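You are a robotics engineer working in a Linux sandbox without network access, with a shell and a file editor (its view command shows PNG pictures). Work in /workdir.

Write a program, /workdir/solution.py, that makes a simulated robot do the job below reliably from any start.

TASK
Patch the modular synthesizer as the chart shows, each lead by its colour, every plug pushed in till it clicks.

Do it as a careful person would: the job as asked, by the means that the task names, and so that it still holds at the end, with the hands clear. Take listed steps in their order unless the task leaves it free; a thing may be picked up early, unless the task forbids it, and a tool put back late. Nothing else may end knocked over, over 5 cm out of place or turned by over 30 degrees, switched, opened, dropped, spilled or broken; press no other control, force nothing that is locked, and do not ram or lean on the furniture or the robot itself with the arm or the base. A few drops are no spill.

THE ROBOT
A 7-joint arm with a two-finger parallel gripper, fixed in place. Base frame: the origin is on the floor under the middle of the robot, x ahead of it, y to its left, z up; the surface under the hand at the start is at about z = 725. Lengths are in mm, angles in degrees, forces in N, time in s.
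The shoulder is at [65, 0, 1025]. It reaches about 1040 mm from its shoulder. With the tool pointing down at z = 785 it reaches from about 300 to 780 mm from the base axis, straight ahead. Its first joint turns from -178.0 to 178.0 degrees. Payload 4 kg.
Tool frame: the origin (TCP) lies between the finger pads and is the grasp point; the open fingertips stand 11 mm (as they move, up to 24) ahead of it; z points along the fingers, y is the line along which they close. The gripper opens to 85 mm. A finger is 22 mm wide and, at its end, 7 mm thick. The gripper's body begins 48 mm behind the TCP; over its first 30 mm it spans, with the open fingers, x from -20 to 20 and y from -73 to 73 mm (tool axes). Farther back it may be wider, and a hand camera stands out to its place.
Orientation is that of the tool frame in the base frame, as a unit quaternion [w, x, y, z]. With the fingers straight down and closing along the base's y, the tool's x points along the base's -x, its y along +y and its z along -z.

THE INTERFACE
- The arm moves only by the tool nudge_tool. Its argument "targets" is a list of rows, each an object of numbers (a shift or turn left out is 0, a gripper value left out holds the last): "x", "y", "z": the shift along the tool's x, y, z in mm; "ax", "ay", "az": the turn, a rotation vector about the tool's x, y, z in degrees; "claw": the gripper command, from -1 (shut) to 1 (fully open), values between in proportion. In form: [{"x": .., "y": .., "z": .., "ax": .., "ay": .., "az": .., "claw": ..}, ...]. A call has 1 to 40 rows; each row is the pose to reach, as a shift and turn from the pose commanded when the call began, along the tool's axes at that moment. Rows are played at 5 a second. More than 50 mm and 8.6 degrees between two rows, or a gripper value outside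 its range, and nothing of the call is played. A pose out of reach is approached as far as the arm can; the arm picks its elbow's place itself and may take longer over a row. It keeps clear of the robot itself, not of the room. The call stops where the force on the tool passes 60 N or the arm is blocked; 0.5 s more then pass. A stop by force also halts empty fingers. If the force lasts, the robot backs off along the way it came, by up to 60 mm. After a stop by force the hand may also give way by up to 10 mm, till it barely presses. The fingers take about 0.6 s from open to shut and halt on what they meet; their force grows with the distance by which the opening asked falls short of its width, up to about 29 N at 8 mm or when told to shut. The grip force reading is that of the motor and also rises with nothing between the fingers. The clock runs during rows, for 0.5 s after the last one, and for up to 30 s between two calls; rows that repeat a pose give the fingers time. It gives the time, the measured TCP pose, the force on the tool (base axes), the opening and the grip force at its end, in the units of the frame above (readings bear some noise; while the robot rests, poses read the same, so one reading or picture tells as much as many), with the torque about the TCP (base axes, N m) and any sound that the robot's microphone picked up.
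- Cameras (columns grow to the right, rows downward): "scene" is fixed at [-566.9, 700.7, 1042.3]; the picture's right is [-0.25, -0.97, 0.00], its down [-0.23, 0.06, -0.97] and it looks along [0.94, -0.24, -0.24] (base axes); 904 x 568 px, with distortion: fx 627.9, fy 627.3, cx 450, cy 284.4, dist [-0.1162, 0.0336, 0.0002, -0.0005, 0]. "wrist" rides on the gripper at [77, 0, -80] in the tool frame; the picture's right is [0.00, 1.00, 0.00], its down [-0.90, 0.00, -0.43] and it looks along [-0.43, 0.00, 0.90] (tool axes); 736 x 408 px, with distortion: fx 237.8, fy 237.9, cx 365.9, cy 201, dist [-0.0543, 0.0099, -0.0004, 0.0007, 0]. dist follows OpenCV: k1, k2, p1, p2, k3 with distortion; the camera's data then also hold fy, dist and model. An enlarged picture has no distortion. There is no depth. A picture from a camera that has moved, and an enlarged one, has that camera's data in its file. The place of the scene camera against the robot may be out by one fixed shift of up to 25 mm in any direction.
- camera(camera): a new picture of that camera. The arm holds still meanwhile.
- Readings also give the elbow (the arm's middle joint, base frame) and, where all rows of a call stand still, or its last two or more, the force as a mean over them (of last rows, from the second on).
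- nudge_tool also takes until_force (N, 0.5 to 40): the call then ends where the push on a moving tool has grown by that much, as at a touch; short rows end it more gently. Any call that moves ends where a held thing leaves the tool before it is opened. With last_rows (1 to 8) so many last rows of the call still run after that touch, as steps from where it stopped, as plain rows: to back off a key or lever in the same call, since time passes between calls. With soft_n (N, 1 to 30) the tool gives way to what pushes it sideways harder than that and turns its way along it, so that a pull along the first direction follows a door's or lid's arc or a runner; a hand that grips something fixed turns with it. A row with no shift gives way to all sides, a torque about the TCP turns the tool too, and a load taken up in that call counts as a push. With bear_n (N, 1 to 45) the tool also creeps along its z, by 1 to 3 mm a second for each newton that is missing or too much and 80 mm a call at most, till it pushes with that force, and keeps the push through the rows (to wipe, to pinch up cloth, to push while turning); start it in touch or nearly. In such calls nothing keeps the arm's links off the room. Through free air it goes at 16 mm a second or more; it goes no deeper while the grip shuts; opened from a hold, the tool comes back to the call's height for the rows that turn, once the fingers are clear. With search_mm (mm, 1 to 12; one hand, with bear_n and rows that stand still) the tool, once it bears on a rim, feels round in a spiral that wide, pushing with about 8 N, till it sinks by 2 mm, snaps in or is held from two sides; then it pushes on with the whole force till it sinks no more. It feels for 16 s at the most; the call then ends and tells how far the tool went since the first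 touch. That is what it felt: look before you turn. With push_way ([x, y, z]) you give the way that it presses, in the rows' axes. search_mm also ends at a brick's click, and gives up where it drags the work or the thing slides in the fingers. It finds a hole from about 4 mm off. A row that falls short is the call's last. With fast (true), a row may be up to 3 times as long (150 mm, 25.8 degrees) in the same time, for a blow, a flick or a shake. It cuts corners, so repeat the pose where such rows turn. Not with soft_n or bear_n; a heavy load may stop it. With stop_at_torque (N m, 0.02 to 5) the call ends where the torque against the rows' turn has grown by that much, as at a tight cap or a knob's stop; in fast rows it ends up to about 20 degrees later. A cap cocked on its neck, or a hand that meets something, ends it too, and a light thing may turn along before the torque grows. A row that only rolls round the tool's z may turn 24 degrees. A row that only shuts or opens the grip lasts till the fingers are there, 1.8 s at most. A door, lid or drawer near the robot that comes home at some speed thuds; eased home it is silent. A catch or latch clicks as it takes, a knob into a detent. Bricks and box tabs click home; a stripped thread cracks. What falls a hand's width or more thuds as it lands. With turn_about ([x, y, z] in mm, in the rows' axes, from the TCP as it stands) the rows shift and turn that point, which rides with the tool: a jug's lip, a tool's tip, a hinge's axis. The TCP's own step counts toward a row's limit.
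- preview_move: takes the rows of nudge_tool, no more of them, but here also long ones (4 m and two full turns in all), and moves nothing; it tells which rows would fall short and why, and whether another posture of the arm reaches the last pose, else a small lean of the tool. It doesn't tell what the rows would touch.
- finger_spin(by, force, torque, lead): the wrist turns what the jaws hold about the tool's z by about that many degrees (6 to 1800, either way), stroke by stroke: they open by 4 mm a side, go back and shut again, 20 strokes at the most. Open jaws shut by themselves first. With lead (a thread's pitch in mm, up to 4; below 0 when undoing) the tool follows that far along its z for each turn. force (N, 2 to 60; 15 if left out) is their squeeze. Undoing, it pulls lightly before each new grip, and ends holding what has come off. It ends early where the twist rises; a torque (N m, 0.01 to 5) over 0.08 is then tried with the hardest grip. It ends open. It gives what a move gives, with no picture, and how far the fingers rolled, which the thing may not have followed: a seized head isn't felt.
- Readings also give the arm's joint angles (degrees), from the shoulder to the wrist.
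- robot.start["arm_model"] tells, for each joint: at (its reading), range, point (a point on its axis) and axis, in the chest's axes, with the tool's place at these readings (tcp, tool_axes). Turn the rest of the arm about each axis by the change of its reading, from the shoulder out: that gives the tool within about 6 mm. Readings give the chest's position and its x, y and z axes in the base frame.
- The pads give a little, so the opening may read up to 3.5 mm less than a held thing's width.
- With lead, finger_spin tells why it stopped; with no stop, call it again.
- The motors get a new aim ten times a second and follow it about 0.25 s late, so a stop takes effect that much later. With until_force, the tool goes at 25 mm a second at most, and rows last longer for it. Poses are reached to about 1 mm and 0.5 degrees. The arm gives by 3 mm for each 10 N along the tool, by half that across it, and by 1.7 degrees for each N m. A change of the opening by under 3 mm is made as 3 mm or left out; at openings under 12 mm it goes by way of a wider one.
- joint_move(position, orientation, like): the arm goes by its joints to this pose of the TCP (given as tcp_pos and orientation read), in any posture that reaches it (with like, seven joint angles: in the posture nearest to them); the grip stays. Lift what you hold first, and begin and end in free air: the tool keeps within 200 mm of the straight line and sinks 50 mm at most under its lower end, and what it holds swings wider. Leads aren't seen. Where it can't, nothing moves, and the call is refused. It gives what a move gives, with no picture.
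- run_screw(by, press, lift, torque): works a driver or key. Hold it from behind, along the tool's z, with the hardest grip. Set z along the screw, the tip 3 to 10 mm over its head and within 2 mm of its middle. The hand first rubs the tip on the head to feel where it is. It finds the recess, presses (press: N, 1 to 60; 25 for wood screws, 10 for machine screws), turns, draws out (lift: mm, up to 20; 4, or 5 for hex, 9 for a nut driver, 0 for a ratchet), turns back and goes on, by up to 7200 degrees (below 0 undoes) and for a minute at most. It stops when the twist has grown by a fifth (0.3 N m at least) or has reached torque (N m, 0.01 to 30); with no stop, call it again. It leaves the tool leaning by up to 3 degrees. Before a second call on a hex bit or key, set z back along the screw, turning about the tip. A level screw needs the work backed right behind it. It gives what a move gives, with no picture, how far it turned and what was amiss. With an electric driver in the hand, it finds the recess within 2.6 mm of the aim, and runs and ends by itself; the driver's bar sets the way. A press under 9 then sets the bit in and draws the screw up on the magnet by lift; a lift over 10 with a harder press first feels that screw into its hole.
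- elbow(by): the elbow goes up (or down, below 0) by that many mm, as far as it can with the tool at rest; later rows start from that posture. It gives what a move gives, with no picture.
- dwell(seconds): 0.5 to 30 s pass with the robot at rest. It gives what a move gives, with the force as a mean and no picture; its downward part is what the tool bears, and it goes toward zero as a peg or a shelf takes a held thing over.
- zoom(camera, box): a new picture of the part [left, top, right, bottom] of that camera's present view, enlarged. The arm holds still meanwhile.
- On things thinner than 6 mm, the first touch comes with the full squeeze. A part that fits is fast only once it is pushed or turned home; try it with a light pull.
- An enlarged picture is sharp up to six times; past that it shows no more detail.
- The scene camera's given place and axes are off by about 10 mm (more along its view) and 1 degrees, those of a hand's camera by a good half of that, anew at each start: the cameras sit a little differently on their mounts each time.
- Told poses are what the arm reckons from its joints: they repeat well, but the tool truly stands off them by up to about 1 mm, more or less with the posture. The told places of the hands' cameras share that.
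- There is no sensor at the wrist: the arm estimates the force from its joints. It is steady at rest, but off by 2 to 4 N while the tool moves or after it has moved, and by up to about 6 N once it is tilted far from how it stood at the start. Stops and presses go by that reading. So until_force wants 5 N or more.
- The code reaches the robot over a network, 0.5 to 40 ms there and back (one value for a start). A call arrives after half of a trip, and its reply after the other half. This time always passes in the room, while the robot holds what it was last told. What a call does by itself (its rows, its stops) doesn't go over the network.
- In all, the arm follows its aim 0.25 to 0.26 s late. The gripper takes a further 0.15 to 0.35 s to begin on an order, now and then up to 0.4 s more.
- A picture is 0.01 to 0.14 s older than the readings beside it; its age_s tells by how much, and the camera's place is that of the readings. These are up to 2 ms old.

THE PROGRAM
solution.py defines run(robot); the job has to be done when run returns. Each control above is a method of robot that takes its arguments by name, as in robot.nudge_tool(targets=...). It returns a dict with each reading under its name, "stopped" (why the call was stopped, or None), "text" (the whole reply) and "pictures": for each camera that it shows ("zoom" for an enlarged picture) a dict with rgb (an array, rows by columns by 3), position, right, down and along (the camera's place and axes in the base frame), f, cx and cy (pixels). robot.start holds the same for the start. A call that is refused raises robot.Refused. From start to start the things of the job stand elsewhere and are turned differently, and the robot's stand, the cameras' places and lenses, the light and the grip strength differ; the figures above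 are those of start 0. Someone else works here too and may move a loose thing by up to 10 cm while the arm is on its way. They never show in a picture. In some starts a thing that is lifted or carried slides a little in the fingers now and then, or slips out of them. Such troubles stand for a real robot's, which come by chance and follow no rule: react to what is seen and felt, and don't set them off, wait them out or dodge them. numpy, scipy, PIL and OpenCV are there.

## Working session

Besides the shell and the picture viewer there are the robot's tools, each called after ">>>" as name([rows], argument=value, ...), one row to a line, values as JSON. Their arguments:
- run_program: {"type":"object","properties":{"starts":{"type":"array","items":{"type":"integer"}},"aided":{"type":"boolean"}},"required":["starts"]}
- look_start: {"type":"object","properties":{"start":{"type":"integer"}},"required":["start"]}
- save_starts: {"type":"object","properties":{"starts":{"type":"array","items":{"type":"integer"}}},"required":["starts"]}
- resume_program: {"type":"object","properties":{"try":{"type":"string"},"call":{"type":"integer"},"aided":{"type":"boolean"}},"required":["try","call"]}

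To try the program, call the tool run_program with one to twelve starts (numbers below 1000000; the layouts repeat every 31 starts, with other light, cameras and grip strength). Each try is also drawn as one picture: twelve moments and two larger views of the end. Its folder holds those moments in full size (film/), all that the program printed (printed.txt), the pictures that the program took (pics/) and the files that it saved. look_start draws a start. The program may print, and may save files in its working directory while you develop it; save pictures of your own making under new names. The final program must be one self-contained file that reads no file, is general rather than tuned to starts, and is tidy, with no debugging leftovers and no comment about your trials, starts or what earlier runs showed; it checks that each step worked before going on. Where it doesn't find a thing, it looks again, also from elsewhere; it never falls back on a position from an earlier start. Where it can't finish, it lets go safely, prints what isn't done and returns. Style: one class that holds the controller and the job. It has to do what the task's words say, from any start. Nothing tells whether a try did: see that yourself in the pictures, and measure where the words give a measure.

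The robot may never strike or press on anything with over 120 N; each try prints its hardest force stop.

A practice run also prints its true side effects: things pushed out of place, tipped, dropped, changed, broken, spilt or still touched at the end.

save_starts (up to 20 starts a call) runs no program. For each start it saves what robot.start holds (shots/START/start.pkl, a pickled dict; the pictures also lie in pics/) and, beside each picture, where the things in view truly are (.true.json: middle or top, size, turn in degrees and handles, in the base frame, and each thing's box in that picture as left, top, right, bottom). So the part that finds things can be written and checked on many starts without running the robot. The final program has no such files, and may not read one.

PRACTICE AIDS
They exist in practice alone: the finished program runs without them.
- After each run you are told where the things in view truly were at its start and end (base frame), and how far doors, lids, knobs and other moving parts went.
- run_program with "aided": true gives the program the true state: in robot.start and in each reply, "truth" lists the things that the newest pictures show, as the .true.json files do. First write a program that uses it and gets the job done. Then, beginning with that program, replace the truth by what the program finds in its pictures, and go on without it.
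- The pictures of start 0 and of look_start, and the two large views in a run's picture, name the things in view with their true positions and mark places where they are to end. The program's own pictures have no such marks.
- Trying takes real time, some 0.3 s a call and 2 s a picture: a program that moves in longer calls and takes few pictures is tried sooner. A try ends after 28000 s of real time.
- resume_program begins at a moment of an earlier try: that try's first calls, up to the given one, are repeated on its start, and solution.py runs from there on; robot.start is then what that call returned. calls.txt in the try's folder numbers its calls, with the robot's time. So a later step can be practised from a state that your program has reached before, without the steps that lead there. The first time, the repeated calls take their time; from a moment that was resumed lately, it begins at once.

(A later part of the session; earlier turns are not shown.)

```bash
cd /workdir; sed -n 1,420p core.py
```

```text
"""Patches a modular synthesizer as its chart shows. Lengths are in mm, forces in N."""
from itertools import product

import cv2
import numpy as np
from scipy.optimize import least_squares
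from scipy.spatial.transform import Rotation

UP = np.array([0., 0., 1.])

# The arm: its joints' axes when it stands upright, and the elbow's swings that plans allow.
JOINT_AXES = np.array([(0, 0, 1), (0, 1, 0), (0, 0, -1), (0, 1, 0), (0, 0, -1), (0, 1, 0), (0, 0, -1)], float)
SWIVELS = np.radians(np.arange(-24, 25, 6.))
# The mast beside the arm: the top of its post, and the underside of its head.
MAST_TOP, MAST_HEAD = np.array([-35., 152., 1200.]), np.array([-50., 135., 1440.])

# The synthesizer. Its axes: u to the right, v to the back, and up (on the panel: out of the panel).
SLOPE = np.radians(20)
PANEL_OVER_TABLE = 56.
TABLE_HEIGHT = 725.
JACKS = {(c, r): np.array([50 * (c - 2.5), 40. * (1 - r), 0.])
         for c in range(6) for r in range(3) if (c, r) != (0, 2)}
KNOBS = np.array([[50 * (c - 2.5), 68., 6.] for c in range(6)])

# Where the panel is measured from: toward u and v for each unit up, the hand's turn, and the distance.
SIGHTINGS = ((0, -.3, 0, 260), (.6, -.2, 0, 220), (0, -.7, 45, 220), (0, -.3, 90, 260), (0, -.5, 135, 240),
             (0, -.3, 180, 260), (-.6, -.2, 180, 220), (0, 0, 180, 300), (.3, -.6, 120, 240), (-.3, -.5, 30, 280))

# The chart draws the same jacks on a board that leans behind the synthesizer.
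CHART_SPOTS = np.array([(55. * (c - 2.5), 72 + 43. * (2 - r), 0.) for c, r in JACKS])
CHART_SIZE = 212., 305.

# A plug, measured from the middle of its barrel toward its tip. Rims are (place, radius).
TIP = 26.
SEATED, DETENT = 14., 7.5
BARREL = np.array([(12, 4.5), (10, 6), (-11, 6), (-12, 5.2)])
PIN = np.array([(TIP, 0.8), (TIP - 2, 1.75)])
SIDE, FRONT, REAR, METAL, POINT, INNER = range(6)
PART_WEIGHTS = np.array([0.7, 1., 1., 1., 1.4, 0.8])
FLANKS = ([(t, 6, SIDE) for t in (-9.5, -6, -2.5, 1, 3.5, 6, 8.5)] + [(t, 1.75, METAL) for t in (17, 19.5, 22)]
          + [(t, 4 + 0.12 * (t + 12), REAR) for t in (-15.5, -18, -20.5)])
CURVES = ((BARREL, (-50, -35, -20, -10, 10, 20, 35, 50), FRONT), (BARREL, (120, 138, -120, -138), REAR),
          (PIN, (-60, -30, 0, 30, 60), POINT))
STEPS = (-11.5, 5.7, (-45, -22, 0, 22, 45)), (-22, 2.8, (-30, 0, 30))
HUES = {'red': (3, 11), 'orange': (24, 10), 'yellow': (47, 13), 'green': (130, 32), 'blue': (219, 20),
        'purple': (268, 27)}

# What it costs to take a plug at these angles from behind: the steeper, the lower the hand leans over the panel.
STEEPNESS = {30: 0, 35: 4, 40: 14, 45: 28}
# Angles of grasps that only serve to lay a plug down anew; below 0 the hand camera is on the cable's side.
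FROM_ABOVE = 45, 60, 75, 90, 105, 120, -60, -75, -105
# Openings of the fingers.
OPEN, CAGE, HOLDING = 22., 12.8, 12.
# A cable's length, how far a plug is carried from its plugged twin, and how high no plugged cable hangs on the hand.
CABLE, TETHER, CLEAR_HEIGHT = 400., 300., 265.
# The robot's time after which no new attempt is begun.
TIME_LIMIT = 4500.


def unit(v):
    v = np.asarray(v, float)
    return v / np.maximum(np.linalg.norm(v, axis=-1, keepdims=True), 1e-9)


def norm(v):
    return np.linalg.norm(v, axis=-1)


def between(a, b):
    return np.degrees(np.arccos(np.clip(np.sum(unit(a) * unit(b), -1), -1, 1)))


def turn(vector):
    return Rotation.from_rotvec(vector).as_matrix()


def rotvec(matrix):
    return Rotation.from_matrix(matrix).as_rotvec()


def about_z(angle):
    c, s, o = np.cos(angle), np.sin(angle), np.zeros_like(angle)
    return np.stack([c, -s, o, s, c, o, o, o, o + 1], -1).reshape(np.shape(angle) + (3, 3))


def about_y(angle):
    c, s, o = np.cos(angle), np.sin(angle), np.zeros_like(angle)
    return np.stack([c, o, s, o, o + 1, o, -s, o, c], -1).reshape(np.shape(angle) + (3, 3))


def frame(z, x):
    """Axes with this z, and x as near as can be to the given one."""
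    z, x = np.broadcast_arrays(unit(z), x)
    x = unit(x - z * np.sum(x * z, -1, keepdims=True))
    return np.stack([x, np.cross(z, x), z], -1)


def level_axes(yaw):
    back = np.array([np.cos(yaw), np.sin(yaw), 0.])
    return np.column_stack([np.cross(back, UP), back, UP])


def panel_axes(yaw):
    return level_axes(yaw) @ turn([SLOPE, 0, 0])


def project(view, points):
    v = (points - view['eye']) @ view['axes']
    depth = np.maximum(v[..., 2], 1)
    x, y = v[..., 0] / depth, v[..., 1] / depth
    if 'dist' in view:
        k1, k2, p1, p2, k3 = view['dist']
        r = np.minimum(x * x + y * y, 6)
        s = 1 + r * (k1 + r * (k2 + r * k3))
        x, y = (x * s + 2 * p1 * x * y + p2 * (r + 2 * x * x),
                y * s + p1 * (r + 2 * y * y) + 2 * p2 * x * y)
    return np.stack([view['cx'] + view['f'] * x, view['cy'] + view.get('fy', view['f']) * y], -1)


def rays(view, pixels):
    """The lines of sight through pixels, each as long as a unit of depth."""
    matrix = np.array([[view['f'], 0, view['cx']], [0, view.get('fy', view['f']), view['cy']], [0, 0, 1.]])
    flat = cv2.undistortPoints(np.array(pixels, float).reshape(-1, 1, 2), matrix,
                               np.array(view.get('dist', np.zeros(5)), float))[:, 0]
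    return np.column_stack([flat, np.ones(len(flat))]) @ view['axes'].T


def sample(image, view, points, outside=0.):
    uv = project(view, points).astype(np.float32)
    shape = uv.shape[:-1]
    count = int(np.prod(shape))
    width = min(count, 1024)
    flat = np.resize(uv.reshape(-1, 2), (-(-count // width), width, 2))
    values = cv2.remap(image, flat, None, cv2.INTER_LINEAR, borderValue=(outside,) * 4)
    return values.reshape((-1,) + image.shape[2:])[:count].reshape(shape + image.shape[2:])


def sheet(origin, a, b, along_a, along_b):
    return origin + along_a[None, :, None] * a + along_b[:, None, None] * b


def disc(size):
    return cv2.getStructuringElement(cv2.MORPH_ELLIPSE, (size, size))


def summit(values, k):
    """Where the values, which are highest at index k, have their top."""
    a, b, c = values[k - 1:k + 2]
    return k + np.clip(0.5 * (a - c) / (a - 2 * b + c - 1e-9), -1, 1)


def fingertip(opening):
    """How far the fingertips stand ahead of the TCP."""
    return 24 - 57 * (1 - np.sqrt(1 - ((opening / 2 - 6.2) / 57) ** 2))


def hand_boxes(opening):
    """The hand as boxes in the tool's axes: [box, low or high corner, axis]."""
    h, t = opening / 2, fingertip(opening)
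    paired = [((-11, h, t - 38), (11, h + 7, t)), ((-8, h + 7, t - 45), (8, h + 14, t - 16))]
    return np.array(paired + [((a[0], -b[1], a[2]), (b[0], -a[1], b[2])) for a, b in paired] + [
        ((-20, -h - 33, t - 65), (20, h + 33, t - 42)), ((-20, -h - 48, t - 80), (20, h + 48, t - 65)),
        ((-20, -70, -100), (20, 70, t - 80)), ((-36, -40, -160), (36, 40, -92)), ((-36, -36, -335), (36, 36, -160)),
        ((20, -15, -110), (94, 15, -79)), ((-53, -18, -115), (-29, 18, -80)), ((32, -48, -157), (75, 48, -135))], float)


def hand_points(opening):
    """Points along the edges of the hand's boxes."""
    points = []
    for low, high in hand_boxes(opening):
        step = 12 + 0.2 * max(-high[2], 0)
        ticks = [np.linspace(a, b, 1 + int(np.ceil((b - a) / step))) for a, b in zip(low, high)]
        grid = np.stack(np.meshgrid(*ticks), -1).reshape(-1, 3)
        points.append(grid[(np.isclose(grid, low) | np.isclose(grid, high)).sum(1) >= 2])
    return np.vstack(points)


def box_distance(offsets):
    """Distance from a convex solid, given the distances from its faces along the last axis."""
    return norm(np.maximum(offsets, 0)) + np.minimum(offsets.max(-1), 0)


class Patcher:
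    def __init__(self, robot):
        self.robot = robot
        self.reading = robot.start
        self.aim = self.pose()
        self.opening = robot.start['opening']
        model = robot.start['arm_model']
        points = np.array(model['point']) @ np.array(robot.start['chest axes']) + robot.start['chest position']
        self.joint_range = np.array(model['range'])
        self.shoulder = np.r_[points[0, :2], points[1, 2]]
        self.links = norm(np.diff([points[1], points[3], points[5], self.aim[0]], axis=0))
        self.flange = np.eye(3)
        self.flange = self.tool_axes(np.array(model['at'])).T @ self.aim[1]
        self.mount_error = np.zeros(6)
        wrist = self.make_view(robot.start['pictures']['wrist'])
        self.lens = {k: wrist[k] for k in ('f', 'fy', 'cx', 'cy', 'dist') if k in wrist}
        self.size = np.array(wrist['rgb'].shape[1::-1], float)
        p, r = self.aim
        self.told_mount = r.T @ (wrist['eye'] - p), r.T @ wrist['axes']
        self.origin = self.yaw = self.face = self.bench = None
        self.chart = np.array([0., 150., 0., np.radians(63)])
        self.patch = {}
        self.plugged = {}
        self.unclicked, self.pushed_again = set(), []
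        self.loose, self.uneven = {}, []
        self.overview = self.tether = None
        self.tried, self.misses, self.unlifted = [], 0, 0
        self.trail, self.snags, self.slack = [], 0, TETHER
        self.clicked = self.popped = self.shaken = self.unsure = self.among_cables = False

    def note(self, *words):  #dev
        pass  #dev

    def show(self, name, view, plugs=(), marks=(), dots=()):  #dev
        pass  #dev

    # ---- The arm

    def ask(self, control, **arguments):
        """Calls a control of the robot, and notes a plug's click or its popping out."""
        reply = getattr(self.robot, control)(**arguments)
        heard = str(reply.get('heard'))
        if heard != 'None': self.note('HEARD', heard)
        self.clicked |= 'snap' in heard or 'click' in heard
        self.popped |= 'pop' in heard
        return reply

    def command(self, control, **arguments):
        """Calls a control that moves the robot, and keeps its readings."""
        self.reading = self.ask(control, **arguments)
        if self.reading['stopped']:
            self.aim = self.pose()

    def pose(self):
        w, x, y, z = self.reading['orientation']
        return np.array(self.reading['tcp_pos'], float), Rotation.from_quat([x, y, z, w]).as_matrix()

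    def joints(self):
        return np.array(self.reading['joint angles'], float)

    def force(self):
        return np.array(self.reading['wrist_force'], float)

    def tool_axes(self, q):
        q = np.radians(q)
        return (about_z(q[..., 0]) @ about_y(q[..., 1]) @ about_z(-q[..., 2]) @ about_y(q[..., 3])
                @ about_z(-q[..., 4]) @ about_y(q[..., 5]) @ about_z(-q[..., 6]) @ self.flange)

    def skeleton(self, q):
        """A point on each joint's axis and then the TCP; the joints' axes; and the tool's axes."""
        points, axes, r = [self.shoulder], [], np.eye(3)
        for angle, axis, length in zip(np.radians(q), JOINT_AXES, np.insert(self.links, (0, 0, 1, 2), 0)):
            axes.append(r @ axis)
            r = r @ cv2.Rodrigues(angle * axis)[0]
            points.append(points[-1] + length * r[:, 2])
        return np.array(points), np.array(axes), r @ self.flange

    def arm_room(self, elbow, wrist, tcp):
        """How clear the elbow, the forearm and the hand are of the wall, the mast and the arm's own foot."""
        def from_post(point, end, side=1):
            return np.hypot(norm((point - end)[..., :2]), np.maximum(side * (point[..., 2] - end[2]), 0))

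        rooms = [self.wall_distance(elbow) - 80, self.wall_distance(wrist) - 57, from_post(elbow, MAST_HEAD, -1) - 112,
                 from_post((wrist + 2 * tcp) / 3, self.shoulder) - 130]
        rooms += [from_post(point, MAST_TOP) - 85 for point in ((elbow + 2 * wrist) / 3, wrist, (wrist + tcp) / 2, tcp)]
        return np.min(np.broadcast_arrays(*rooms), 0)

    def droop(self, points):
        """How far the elbow of a skeleton stands under the highest place it could swing to."""
        line, out = unit(points[5] - points[0]), points[3] - points[0]
        out = out - line * (out @ line)
        return norm(out) * norm(line[:2]) - out[2]

    def postures(self, p, r):
        """For each pose, the joint angles of the postures that reach it, and how cramped each of them is."""
        a, b, c = self.links
        reach = (p - c * r[..., 2] - self.shoulder)[:, None]
        span, line = norm(reach), unit(reach)
        bend = np.arccos(np.clip((span ** 2 - a * a - b * b) / (2 * a * b), -1, 1))
        lift = np.arctan2(b * np.sin(bend), a + b * np.cos(bend))[..., None]
        high = unit(UP - line * line[..., 2:])
        out = np.cos(SWIVELS)[:, None] * high + np.sin(SWIVELS)[:, None] * np.cross(line, high)
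        upper, hinge = np.cos(lift) * line + np.sin(lift) * out, np.cross(out, line)
        q1, q2 = np.arctan2(upper[..., 1], upper[..., 0]), np.arccos(np.clip(upper[..., 2], -1, 1))
        behind = np.cos(q1 - np.arctan2(line[..., 1], line[..., 0])) < -0.3
        q1, q2 = np.where(behind, q1 - np.pi * np.sign(q1), q1), np.where(behind, -q2, q2)
        axes = about_z(q1) @ about_y(q2)
        q3 = np.arctan2(np.sum(hinge * axes[..., 0], -1), np.sum(hinge * axes[..., 1], -1))
        q4 = bend + 0 * q3
        rest = np.swapaxes(axes @ about_z(-q3) @ about_y(q4), -1, -2) @ (r @ self.flange.T)[:, None]
        q = np.degrees(np.concatenate([np.stack([
            q1, q2, q3, q4, -np.arctan2(side * rest[..., 1, 2], side * rest[..., 0, 2]),
            side * np.arccos(np.clip(rest[..., 2, 2], -1, 1)),
            -np.arctan2(side * rest[..., 2, 1], -side * rest[..., 2, 0])], -1) for side in (1, -1)], 1))
        room = (self.joint_room(q) * [1, 2, 1, 3, .6, 2, .7]).min(-1)
        clear = self.arm_room(self.shoulder + a * upper, self.shoulder + reach, p[:, None])
        room = np.minimum(room, np.tile(clear, 2) / 2)
        return q, np.where(room < 3, np.inf, np.maximum(30 - room, 0) + 0.05 * np.abs(q[..., [4, 6]]).sum(-1)
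                           + 0.5 * np.abs(np.degrees(np.tile(SWIVELS, 2))))

    def posture(self, p, r, near):
        """For each pose, the best posture to go to from the joint angles near, and its cost."""
        q, cost = self.postures(p, r)
        cost = cost + 0.08 * norm((q - near) * [1, 1, 1, 1, 1, 1, 0.7])
        best = cost.argmin(1)
        return q[np.arange(len(q)), best], cost.min(1)

    @staticmethod
    def rows(start, poses, step=40., swing=8.):
        """Poses along straight lines from start through the given ones."""
        out = []
        p0, r0 = start
        for p, r in poses:
            w = rotvec(r0.T @ r)
            n = int(np.ceil(max(1, norm(p - p0) / step, np.degrees(norm(w)) / swing) - 1e-6))
            out += [(p0 + (p - p0) * i / n, r0 @ turn(w * i / n)) for i in range(1, n + 1)]
            p0, r0 = p, r
        return out

    def joint_room(self, q):
        return np.minimum(q - self.joint_range[:, 0], self.joint_range[:, 1] - q)

    def step_toward(self, q, pose):
        """The shortest step of the joints toward a pose, the step that swings the elbow up, and the way still to go."""
        points, axes, tool = self.skeleton(q)
        jacobian = np.vstack([np.cross(axes, points[7] - points[:7]).T, 300 * axes.T])
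        error = np.r_[pose[0] - points[7], 300 * rotvec(pose[1] @ tool.T)]
        step = np.degrees(jacobian.T @ np.linalg.solve(jacobian @ jacobian.T + 25 * np.eye(6), error))
        free = np.linalg.svd(jacobian)[2][-1]
        swing = 7 * free * np.sign(free[1] * np.cross(axes[1], points[3] - points[0])[2])
        return step * min(1, 17 / (np.abs(step).max() + 1e-9)), swing, norm(error)

    def raised(self, q, sag):
        """The joint angles with the elbow swung up, if it hangs by more than sag, and how far it rises.

        It goes only as far as keeps the joints well off their limits and the arm clear.
        """
        points, _, tool = self.skeleton(q)
        higher, least = q, np.minimum(self.joint_room(q) - 2, [30, 10, 30, 3, 30, 12, 35])
        for _ in range(30 * (self.droop(points) > sag)):
            onward = higher + sum(self.step_toward(higher, (points[7], tool))[:2])
            now, then = self.skeleton(higher)[0], self.skeleton(onward)[0]
            if (self.droop(now) < 8 or np.any(self.joint_room(onward) < least)
                    or self.arm_room(*then[3::2]) < min(self.arm_room(*now[3::2]) - 2, 8)):
                break
            higher = onward
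        rise = self.skeleton(higher)[0][3, 2] - points[3, 2]
        return (higher, rise) if rise > 15 else (q, 0)

    def rehearse(self, q, rows, raising=True):
        """Plays rows on a model of the arm, which takes the shortest steps of its joints.

        Gives the last joint angles and the number of rows till the elbow wants raising or, with the upper arm upright,
        watching. Gives None if the arm can't follow.
        """
        pauses, lowest, upright = [0], min(-25, q[1] - 1), False
        least, margins = min(self.arm_room(*self.skeleton(q)[0][3::2]) - 5, 0), np.minimum(self.joint_room(q) - 1, 2)
        for k, pose in enumerate(rows):
            if raising and (k == 0 or pauses[-1] + 4 <= k < len(rows) - 2):
                q, rise = self.raised(q, 50 if k else 35)
                pauses += [k] * bool(k and (rise or upright))
            upright |= abs(q[1]) < 12
            for _ in range(5):
                step, _, error = self.step_toward(q, pose)
                if error < 3:
                    break
                q = q + step
            if (error > 8 or q[1] < lowest or np.any(self.joint_room(q) < margins)
                    or self.arm_room(*self.skeleton(q)[0][3::2]) < least):
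                return None
        return q, (pauses + [len(rows)])[1]

    def can_follow(self, q, start, path, raising=True):
        """The joint angles at the end of a path, or None if there is no path or the arm can't follow it."""
        rehearsal = path and self.rehearse(q, self.rows(start, path), raising)
        return rehearsal[0] if rehearsal else None

    def relative(self, poses):
        """The poses as rows for the robot. Their turns run on steadily, also past half a turn."""
        (p0, r0), rows, swing = self.aim, [], np.zeros(3)
        for p, r in poses:
            w = rotvec(r0.T @ r)
            swing = min(w, w - 2 * np.pi * unit(w), key=lambda v: norm(v - swing))
            rows.append(dict(zip(('x', 'y', 'z', 'ax', 'ay', 'az'), map(float, np.r_[r0.T @ (p - p0), np.degrees(swing)]))))
        return rows

    def in_reach(self, poses):
        try:
            text = self.ask('preview_move', targets=self.relative(poses[::-1 - len(poses) // 40][::-1]))['text']
        except self.robot.Refused as refusal:
            self.note('preview refused', refusal)
            return False
        if 'fall short' in text: self.note('   preview', len(poses), text[:200])
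        return 'fall short' not in text

    def move(self, *poses, step=40., swing=8., settle=0, **options):
        """Goes through the poses; tells whether the arm got to the last without being stopped."""
        path = self.rows(self.aim, poses, step, swing) + [poses[-1]] * settle
        for i in range(0, len(path), 21):
            part = path[i:i + 21]
            targets, self.aim = self.relative(part), part[-1]
            self.command('nudge_tool', targets=targets, **options)
            if self.reading['stopped'] or self.off(self.aim) > 30:
                self.note('   move ended', str(self.reading['stopped'])[:90], self.off(self.aim), self.force(), self.joints())
                self.aim = self.pose()
                return False
        return True

    def glide(self, *poses, step=40.):
        """Goes through the poses: among plugged cables slowly, and not past a place where the hand is held back twice."""
        if not (self.among_cables and self.plugged):
            through = self.move(*poses, step=step, settle=1)
            self.shaken |= not through
            return through
        rows, k, stops = [self.aim] + self.rows(self.aim, poses, 10, 7.5), 0, []
        while not self.move(*rows[k + 1:], settle=1, until_force=8):
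            stop = self.pose()
            snagged = len(stops) > 4 or any(self.off(before) < 18 for before in stops)
```

```bash
cd /workdir; sed -n 420,800p core.py
```

```text
            snagged = len(stops) > 4 or any(self.off(before) < 18 for before in stops)
            stops.append(stop)
            k = max(k + int(np.argmin([self.off(row) for row in rows[k:]])) - 2, 0)
            self.note('HELD BACK', snagged, self.table_place(stop[0]), k, len(rows), self.reading['opening'], str(self.reading['stopped'])[:60])
            self.move(rows[k], step=10, settle=1, until_force=14)
            if snagged:
                self.show('snag', self.picture())
                self.show('scene', None)
                self.trail += rows[:k + 1]
                self.snags, self.shaken = self.snags + 1, True
                if self.tether is not None and norm(stop[0] - self.tether) > norm(rows[k][0] - self.tether) + 5:
                    self.slack = min(self.slack, norm(rows[k][0] - self.tether))
                return False
        self.trail += rows
        return True

    def retrace(self):
        """Goes back the way that the hand came among the cables."""
        back, self.snags = self.trail[::-1], 0
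        if back and (self.travel(back) or self.glide(back[-1])):
            self.trail = []

    def travel(self, path, step=40., swing=8.):
        """Follows a path, each leg checked beforehand, and raises the elbow between the legs.

        The legs are the shorter the nearer the elbow is to the wall, as the arm may swing it otherwise than its model.
        """
        rows = self.rows(self.aim, path, step, swing)
        while rows:
            self.raise_elbow()
            rehearsal = self.snags < 3 and (self.rehearse(self.joints(), rows) or self.rehearse(self.joints(), rows, False))
            if not rehearsal:
                self.note('   rehearsal failed', len(rows), self.snags, self.joints())
                return False
            count = min(rehearsal[1], max(2, int(self.wall_distance(np.array(self.reading['elbow'])) / 35) - 1))
            leg, rows = rows[:count], rows[count:]
            if not (self.in_reach(leg) and self.glide(*leg)):
                return False
        self.aim = self.pose()
        return True

    def shift(self, by):
        return self.glide((self.aim[0] + by, self.aim[1]), step=18)

    def off(self, pose):
        p, r = self.pose()
        return norm(p - pose[0]) + 150 * norm(rotvec(r.T @ pose[1]))

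    def fingers(self, opening):
        self.opening = max(opening, HOLDING)
        self.command('nudge_tool', targets=[{'claw': float(np.clip(opening / 42.5 - 1, -1, 1))}])
        return self.reading['opening']

    def raise_elbow(self):
        """Swings the elbow back up, if it has drifted to one side."""
        rise = self.raised(self.joints(), 35)[1]
        if rise:
            before, t, model = self.joints(), self.reading['t'], self.raised(self.joints(), 35)[0]  #dev
            try:
                self.command('elbow', by=float(rise))
            except self.robot.Refused:
                pass
            self.note('elbow', rise, before, model, self.joints(), self.reading['t'] - t, self.off(self.aim))

    def jump(self, p, r, q):
        """Goes to a pose by the joints, which also unwinds the arm."""
        x, y, z, w = Rotation.from_matrix(r).as_quat()
        try:
            self.command('joint_move', position=[float(v) for v in p], like=[float(v) for v in q],
                         orientation=[float(v) for v in (w, x, y, z)])
        except self.robot.Refused as refusal:
            self.note('jump refused', refusal)
            return False
        arrived = self.off((p, r)) < 15
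        self.aim = (p, r) if arrived else self.pose()
        return arrived

    # ---- What stands in the hand's way

    def on_panel(self, local):
        return self.origin + np.asarray(local, float) @ panel_axes(self.yaw).T

    def on_table(self, local):
        return self.origin - UP * PANEL_OVER_TABLE + np.asarray(local, float) @ level_axes(self.yaw).T

    def table_place(self, points):
        return (points - self.origin + UP * PANEL_OVER_TABLE) @ level_axes(self.yaw)

    def bench_place(self, points):
        """Like table_place, but from where the synthesizer stood at first."""
        origin, yaw = self.bench or (self.origin, self.yaw)
        return (points - origin + UP * PANEL_OVER_TABLE) @ level_axes(yaw)

    def normal(self):
        return panel_axes(self.yaw)[:, 2]

    def support(self, points):
        """Distance from the table and the synthesizer's case."""
        u, v, w = np.moveaxis(self.table_place(points), -1, 0)
        over = (points - self.origin) @ self.normal()
        case = box_distance(np.stack([np.abs(u) - 162, np.maximum(-59 - v, v - 100), over], -1))
        cheeks = box_distance(np.stack([np.abs(np.abs(u) - 155) - 7, np.maximum(-65 - v, v - 100), over - 4], -1))
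        return np.minimum.reduce([w, case, cheeks])

    def chart_frame(self, chart):
        """The middle of the chart's foot and its axes, for its shift along u and v, its turn and its slope."""
        return self.on_table([chart[0], chart[1], 0]), level_axes(self.yaw + chart[2]) @ turn([chart[3], 0, 0])

    def chart_distance(self, points):
        foot, axes = self.chart_frame(self.chart)
        across, along, ahead = np.moveaxis((points - foot) @ axes, -1, 0)
        return box_distance(np.stack([np.abs(across) - CHART_SIZE[0], along - CHART_SIZE[1], ahead - 3], -1))

    def wall_distance(self, points):
        """Distance from where the wall at the bench's right end may be."""
        u, v, _ = np.moveaxis(self.bench_place(points), -1, 0)
        return 548 - u - 0.12 * np.abs(v)

    def clearance(self, points):
        """Distance from all that is hard: the supports, the knobs, the chart, and the ends of the bench."""
        u, _, w = np.moveaxis(self.bench_place(points), -1, 0)
        across, along, over = np.moveaxis((points - self.origin) @ panel_axes(self.yaw), -1, 0)
        column = np.clip(np.round(across / 50 + 2.5), 0, 5) * 50 - 125
        knobs = box_distance(np.stack([np.hypot(across - column, along - KNOBS[0, 1]) - 10, over - 15], -1))
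        return np.minimum.reduce([self.support(points), knobs, self.chart_distance(points), self.wall_distance(points),
                                  np.maximum(u + 430, w - 70)])

    def room(self, p, r, opening):
        """For each pose, how clear of hard things the hand is; parts far from the fingertips want a margin."""
        points = hand_points(opening)
        margin = np.clip(0.05 * (norm(points - [0, 0, 24]) - 30), 0, 12)
        room = (self.clearance(p[:, None] + points @ np.swapaxes(r, 1, 2)) - margin).min(1)
        if self.plugged:
            plugs = self.on_panel([JACKS[j] + [0, 0, h] for j in self.plugged for h in (10, 20, 28)])
            room = np.minimum(room, self.gaps(p, r, opening, plugs).min(1) - 7)
        return room

    @staticmethod
    def gaps(p, r, opening, points):
        """Distances of points from the hand: [pose, point]."""
        local = ((points - p[:, None]) @ r).astype(np.float32)
        gaps = np.full(local.shape[:2], np.inf, np.float32)
        for low, high in hand_boxes(opening).astype(np.float32):
            gaps = np.minimum(gaps, box_distance(np.maximum(low - local, local - high)))
        return gaps

    def brushing(self, p, r, opening):
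        """For each pose, a cost for pushing into the cables that rise from the plugs on the panel."""
        if not self.plugged:
            return np.zeros(len(p))
        heights = np.array([42., 56, 70, 85, 100])
        points = self.on_panel([JACKS[j] + [0, 0, h] for j in self.plugged for h in heights])
        weights = np.tile((42 / heights) ** 2, len(self.plugged))
        return np.clip(8 - self.gaps(p, r, opening, points), 0, 25) @ weights

    def over_cables(self, p, r, opening):
        """For each pose, how far the hand reaches down into the space where the plugged cables arch."""
        if not self.plugged:
            return np.zeros(len(p))
        u, v, w = np.moveaxis(self.table_place(p[:, None] + hand_points(opening) @ np.swapaxes(r, 1, 2)), -1, 0)
        depth = np.minimum.reduce([210 - np.abs(u), v + 150, 150 - v, 170 - w])
        return np.maximum(depth, 0).max(1)

    # ---- Ways through the air

    def route(self, start, near, goal, posture, opening):
        """Poses that lead up from start, across and down to goal, turning as the joints would; None if none do."""
        (p0, r0), (p1, r1) = start, goal
        count = int(np.clip(max(np.abs(posture - near).max() / 22, norm(p1 - p0) / 70), 1, 8)) + 1
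        t = np.linspace(0, 1, count + 1)
        r = self.tool_axes(near + t[:, None] * (posture - near))
        r = r @ turn((1 - t[:, None]) * rotvec(r[0].T @ r0) + t[:, None] * rotvec(r[-1].T @ r1))
        least = min(self.room(np.array([p0, p1]), np.array([r0, r1]), opening).min() - 1, 20)
        low, high = sorted((p0[2], p1[2]))
        levels = [low] + list(np.arange(low + 60, high - 20, 60)) + [high + rise for rise in (0, 50, 100, 160, 230)]
        inward = np.sin(np.pi * t)[:, None] * unit((self.shoulder - (p0 + p1) / 2) * [1, 1, 0])
        best, lowest = None, np.inf
        for detour, level in ((detour, level) for detour in (0, 90, -90) for level in levels):
            if detour and best:
                break
            p = p0 + t[:, None] * (p1 - p0) + detour * inward
            p[:, 2] = np.maximum(p[:, 2], level)
            all_p, all_r = np.vstack([p, (p0 + p[0]) / 2, (p1 + p[-1]) / 2]), np.concatenate([r, [r0, r1]])
            if np.isinf(self.postures(p[1:], r[1:])[1].min(1)).any() or self.room(all_p, all_r, opening).min() < least:
                continue
            cost = self.over_cables(p, r, opening).mean() * norm(p1 - p0) / 100 + 0.05 * level
            if self.tether is not None:
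                cost += 3 * max(norm(p - self.tether).max() - self.slack, 0)
            if cost < lowest:
                best, lowest = list(zip(p, r)) + [goal], cost
        return best and [pose for pose, before in zip(best, [start] + best)
                         if norm(pose[0] - before[0]) + norm(rotvec(before[1].T @ pose[1])) > 1e-3] or None

    def go_to_best(self, p, r, cost, tries=10):
        """Goes to the cheapest of these poses that the arm can get to."""
        self.withdraw()
        for unwound in (False, True):
            self.raise_elbow()
            q, travel = self.posture(p, r, self.joints())
            total = cost + travel + np.where(self.room(p, r, self.opening) > 15, 0, np.inf)
            for _ in range(tries):
                k = total.argmin()
                if np.isinf(total[k]):
                    break
                if self.off((p[k], r[k])) < 6:
                    return True
                path = self.route(self.aim, self.joints(), (p[k], r[k]), q[k], self.opening)
                if path and self.travel(path):
                    self.note('went', q[k], self.joints(), self.reading['t'])
                    return True
                total = total + 40 * (norm(q - q[k]) < 45)
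                total[k] = np.inf
            if unwound or not self.unwind():
                break
        return False

    def ways_out(self):
        """Lists of paths up to over the cables: backward, to each of four sides, and backward after a roll either way."""
        p, r = self.aim
        top = max(self.on_table([0, 0, CLEAR_HEIGHT])[2], p[2] + 10)
        x, y, inward = unit(np.array([r[:, 0], r[:, 1], self.shoulder - p]) * [1, 1, 0])
        backward = 0.2 * UP - r[:, 2], UP - r[:, 2], UP, UP + inward, UP + 3 * inward

        def path(way, roll=0.):
            way, rolled = unit(way + UP * max(0.2 - way[2], 0)), r @ about_z(np.radians(roll))
            bend = p + way * min(220, (top - p[2]) / way[2])
            return [(p, rolled)] * bool(roll) + [(bend, rolled)] + [(np.r_[bend[:2], top], rolled)] * int(top > bend[2] + 1)

        return ([[path(way) for way in backward]] + [[path(side + 0.55 * UP)] for side in (y, -y, -x, x)]
                + [[path(way, roll) for way in backward] for roll in (80, -80)])

    def withdraw(self):
        """Opens the fingers and draws the hand up from among the cables; if one of them holds it, by another way."""
        if not self.among_cables:
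            return
        if abs(self.reading['opening'] - OPEN) > 3:
            self.fingers(OPEN)
        self.shift(30 * unit(0.3 * UP - self.aim[1][:, 2]))
        for paths in self.ways_out():
            for path in paths:
                self.trail, self.snags = [], 0
                p, r = (np.array(part) for part in zip(self.aim, *self.rows(self.aim, path)))
                room = self.room(p, r, OPEN)
                if room.min() > min(room[0] - 1, 5) and self.travel(path):
                    self.among_cables = False
                    return
                snagged = self.snags
                self.retrace()
                if snagged:
                    break
        self.note('NO WAY OUT')
        self.among_cables, self.shaken, self.snags = False, True, 0
        p, r = self.aim
        self.move((p + UP * max(CLEAR_HEIGHT - self.table_place(p)[2], 0), r), step=10, until_force=25)

    def unwind(self):
        """Brings the empty hand high up and the arm into an easy posture."""
        self.note('UNWIND', self.joints())
        self.shift(UP * np.clip(330 - self.table_place(self.aim[0])[2], 0, 250))
        heading = unit((self.origin - self.shoulder) * [1, 1, 0])
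        for side in (1, -1):
            p = self.shoulder * [1, 1, 0] + 430 * heading + UP * (self.on_table([0, 0, 400])[2])
            r = frame(-UP, side * np.cross(UP, heading))
            q, cost = self.postures(p[None], r[None])
            if self.jump(p, r, q[0, (cost[0] + np.abs(q[0, :, 4])).argmin()]):
                return True
        return False

    # ---- The cameras

    def make_view(self, picture, on_hand=True):
        view = {k: picture[k] for k in ('rgb', 'f', 'fy', 'cx', 'cy', 'dist') if k in picture}
        u, _, vt = np.linalg.svd(np.column_stack([picture['right'], picture['down'], picture['along']]))
        view.update(told=(np.array(picture['position'], float), u @ vt), pose=self.pose(), opening=self.opening)
        return self.corrected(view, self.mount_error * on_hand)

    @staticmethod
    def corrected(view, error):
        eye, axes = view['told']
        return dict(view, eye=eye + axes @ error[:3], axes=axes @ turn(error[3:]))

    def camera_at(self, p, r):
        told = p + r @ self.told_mount[0], r @ self.told_mount[1]
        return self.corrected(dict(self.lens, told=told), self.mount_error)

    def picture(self):
        return self.make_view(self.ask('camera', camera='wrist')['pictures']['wrist'])

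    def close_up(self, point, half_width):
        camera = self.camera_at(*self.pose())
        depth = max((point - camera['eye']) @ camera['axes'][:, 2], 30)
        half = self.size / 2 * np.clip(camera['f'] * half_width / depth / (self.size[0] / 2), 1 / 6, 0.9)
        middle = np.clip(project(camera, point), half, self.size - half)
        box = [int(round(v)) for v in np.r_[middle - half, middle + half]]
        return self.make_view(self.ask('zoom', camera='wrist', box=box)['pictures']['zoom'])

    def look_at(self, target, distance, liking=None, tilts=(0, 18, 34), above=14.):
        """Brings the hand camera to where it sees target, clear of the fingers.

        liking gives a cost for the directions from the target to the camera and for the tool's axes.
        """
        tilt, around, roll = np.radians([(t, a, s) for t in tilts for a in range(0, 360, 45 if t else 360)
                                         for s in range(0, 360, 30)]).T
        towards = np.column_stack([np.sin(tilt) * np.cos(around), np.sin(tilt) * np.sin(around), np.cos(tilt)])
        towards = towards @ level_axes(self.yaw).T
        sight = frame(-towards, np.column_stack([np.cos(roll), np.sin(roll), 0 * roll]) @ level_axes(self.yaw).T)
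        r = sight @ turn([-np.radians(above), 0, 0]) @ self.told_mount[1].T
        p = target + distance * towards - r @ self.told_mount[0]
        open_sight = self.clearance(target + towards[:, None] * np.linspace(25, 200, 15)[:, None]).min(1)
        cost = (0.2 * np.degrees(tilt) + 100 * (open_sight < 5) + 4 * np.clip(14 - open_sight, 0, 14)
                + 0.5 * self.over_cables(p, r, self.opening) + (liking(towards, r) if liking else 0))
        return self.go_to_best(p, r, cost)

    # ---- Finding the synthesizer

    def search_panel(self, view, heights):
        """The score, middle and heading with which the pattern of jacks and knobs best fits a picture."""
        grey = view['rgb'].astype(np.float32).mean(2)
        ground = cv2.morphologyEx(grey, cv2.MORPH_CLOSE, disc(17))
        dark = np.minimum(cv2.GaussianBlur((ground - grey) / (ground + 10), (0, 0), 1.3), 0.35)
        dull = (1 - cv2.GaussianBlur(grey, (0, 0), 1.3) / (ground + 1)
                + np.clip(0.5 - ground / np.percentile(grey, 98), 0, 1)).astype(np.float32)
        marks = np.vstack([list(JACKS.values()), KNOBS])
        blank = np.array([(50 * (c - 2), v, 0) for c in range(5) for v in (-40, 0, 40, 68)]
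                         + [(-125, -40, 0)] * 3 + [(u, v, 0) for u in (-143, 143) for v in (0, 40)], float)
        points = np.vstack([marks, blank])
        kinds = [(round(z, 1), i < len(marks)) for i, z in enumerate((points @ panel_axes(0).T)[:, 2])]
        cell, rim = 3., 60
        xs, ys = np.arange(-300, 1000, cell), np.arange(-950, 950, cell)
        best = (-1,)
        for height in heights:
            planes = {}
            for z, marked in set(kinds):
                grid = sheet(UP * (height + z), np.eye(3)[0], np.eye(3)[1], xs, ys)
                planes[z, marked] = (sample(dark, view, grid) / len(marks) if marked
                                     else -sample(dull, view, grid, 0.1) / len(blank))
            for yaw in np.radians(np.arange(-90, 91, 2.)):
                shifts = np.round((points @ panel_axes(yaw).T)[:, :2] / cell).astype(int)
                score = np.zeros((len(ys) - 2 * rim, len(xs) - 2 * rim), np.float32)
                for (i, j), kind in zip(shifts, kinds):
                    score += planes[kind][rim + j:len(ys) - rim + j, rim + i:len(xs) - rim + i]
                j, i = np.unravel_index(score.argmax(), score.shape)
                if score[j, i] > best[0]:
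                    best = score[j, i], np.array([xs[i + rim], ys[j + rim], height]), yaw
        return best

    def find_rings(self, view, reach, jacks=JACKS, least=0.6):
        """Where the printed rings round the jacks lie in the picture: {jack: (column, row)}."""
        cell = 0.25
        ticks = np.arange(-8, 8.01, cell)
        radius = np.hypot(*np.meshgrid(ticks, ticks))
        pattern = cv2.GaussianBlur(((radius < 4.3) | (radius > 6.5)).astype(np.float32), (0, 0), 1.2)
        mask = ((radius > 4.7) & (radius < 7.9)).astype(np.float32)
        grey = np.log(view['rgb'].astype(np.float32).mean(2) + 12)
        ticks = np.arange(-8 - reach, 8.01 + reach, cell)
        u, v, _ = panel_axes(self.yaw).T
        found = {}
        for jack in jacks:
            middle = self.on_panel(JACKS[jack])
            patch = sample(grey, view, sheet(middle, u, v, ticks, ticks), -1)
            if np.mean(patch < 0) > 0.3:
                continue
            match = np.nan_to_num(cv2.matchTemplate(patch, pattern, cv2.TM_CCOEFF_NORMED, mask=mask), posinf=0)
            j, i = np.unravel_index(match.argmax(), match.shape)
            if match[j, i] < least or not (0 < i < len(match) - 1 and 0 < j < len(match) - 1):
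                continue
            du, dv = np.array([summit(match[j], i), summit(match[:, i], j)]) * cell - reach
            found[jack] = du * u + dv * v
        typical = np.median(list(found.values()), 0) if found else 0
        return {jack: project(view, self.on_panel(JACKS[jack]) + offset)
                for jack, offset in found.items() if norm(offset - typical) < 9}

    def fit_panel(self, sightings):
        """Fits the panel's place and the hand camera's mount to the rings seen from several poses.

        Tells whether the pictures agree.
        """
        def residuals(x):
            out = [(x[2:3] - TABLE_HEIGHT - PANEL_OVER_TABLE) / 2, x[4:7] / [6, 6, 12], x[7:10] / 0.012]
            for k, (view, rings) in enumerate(sightings):
                slack = x[10 + 6 * k:16 + 6 * k]
```

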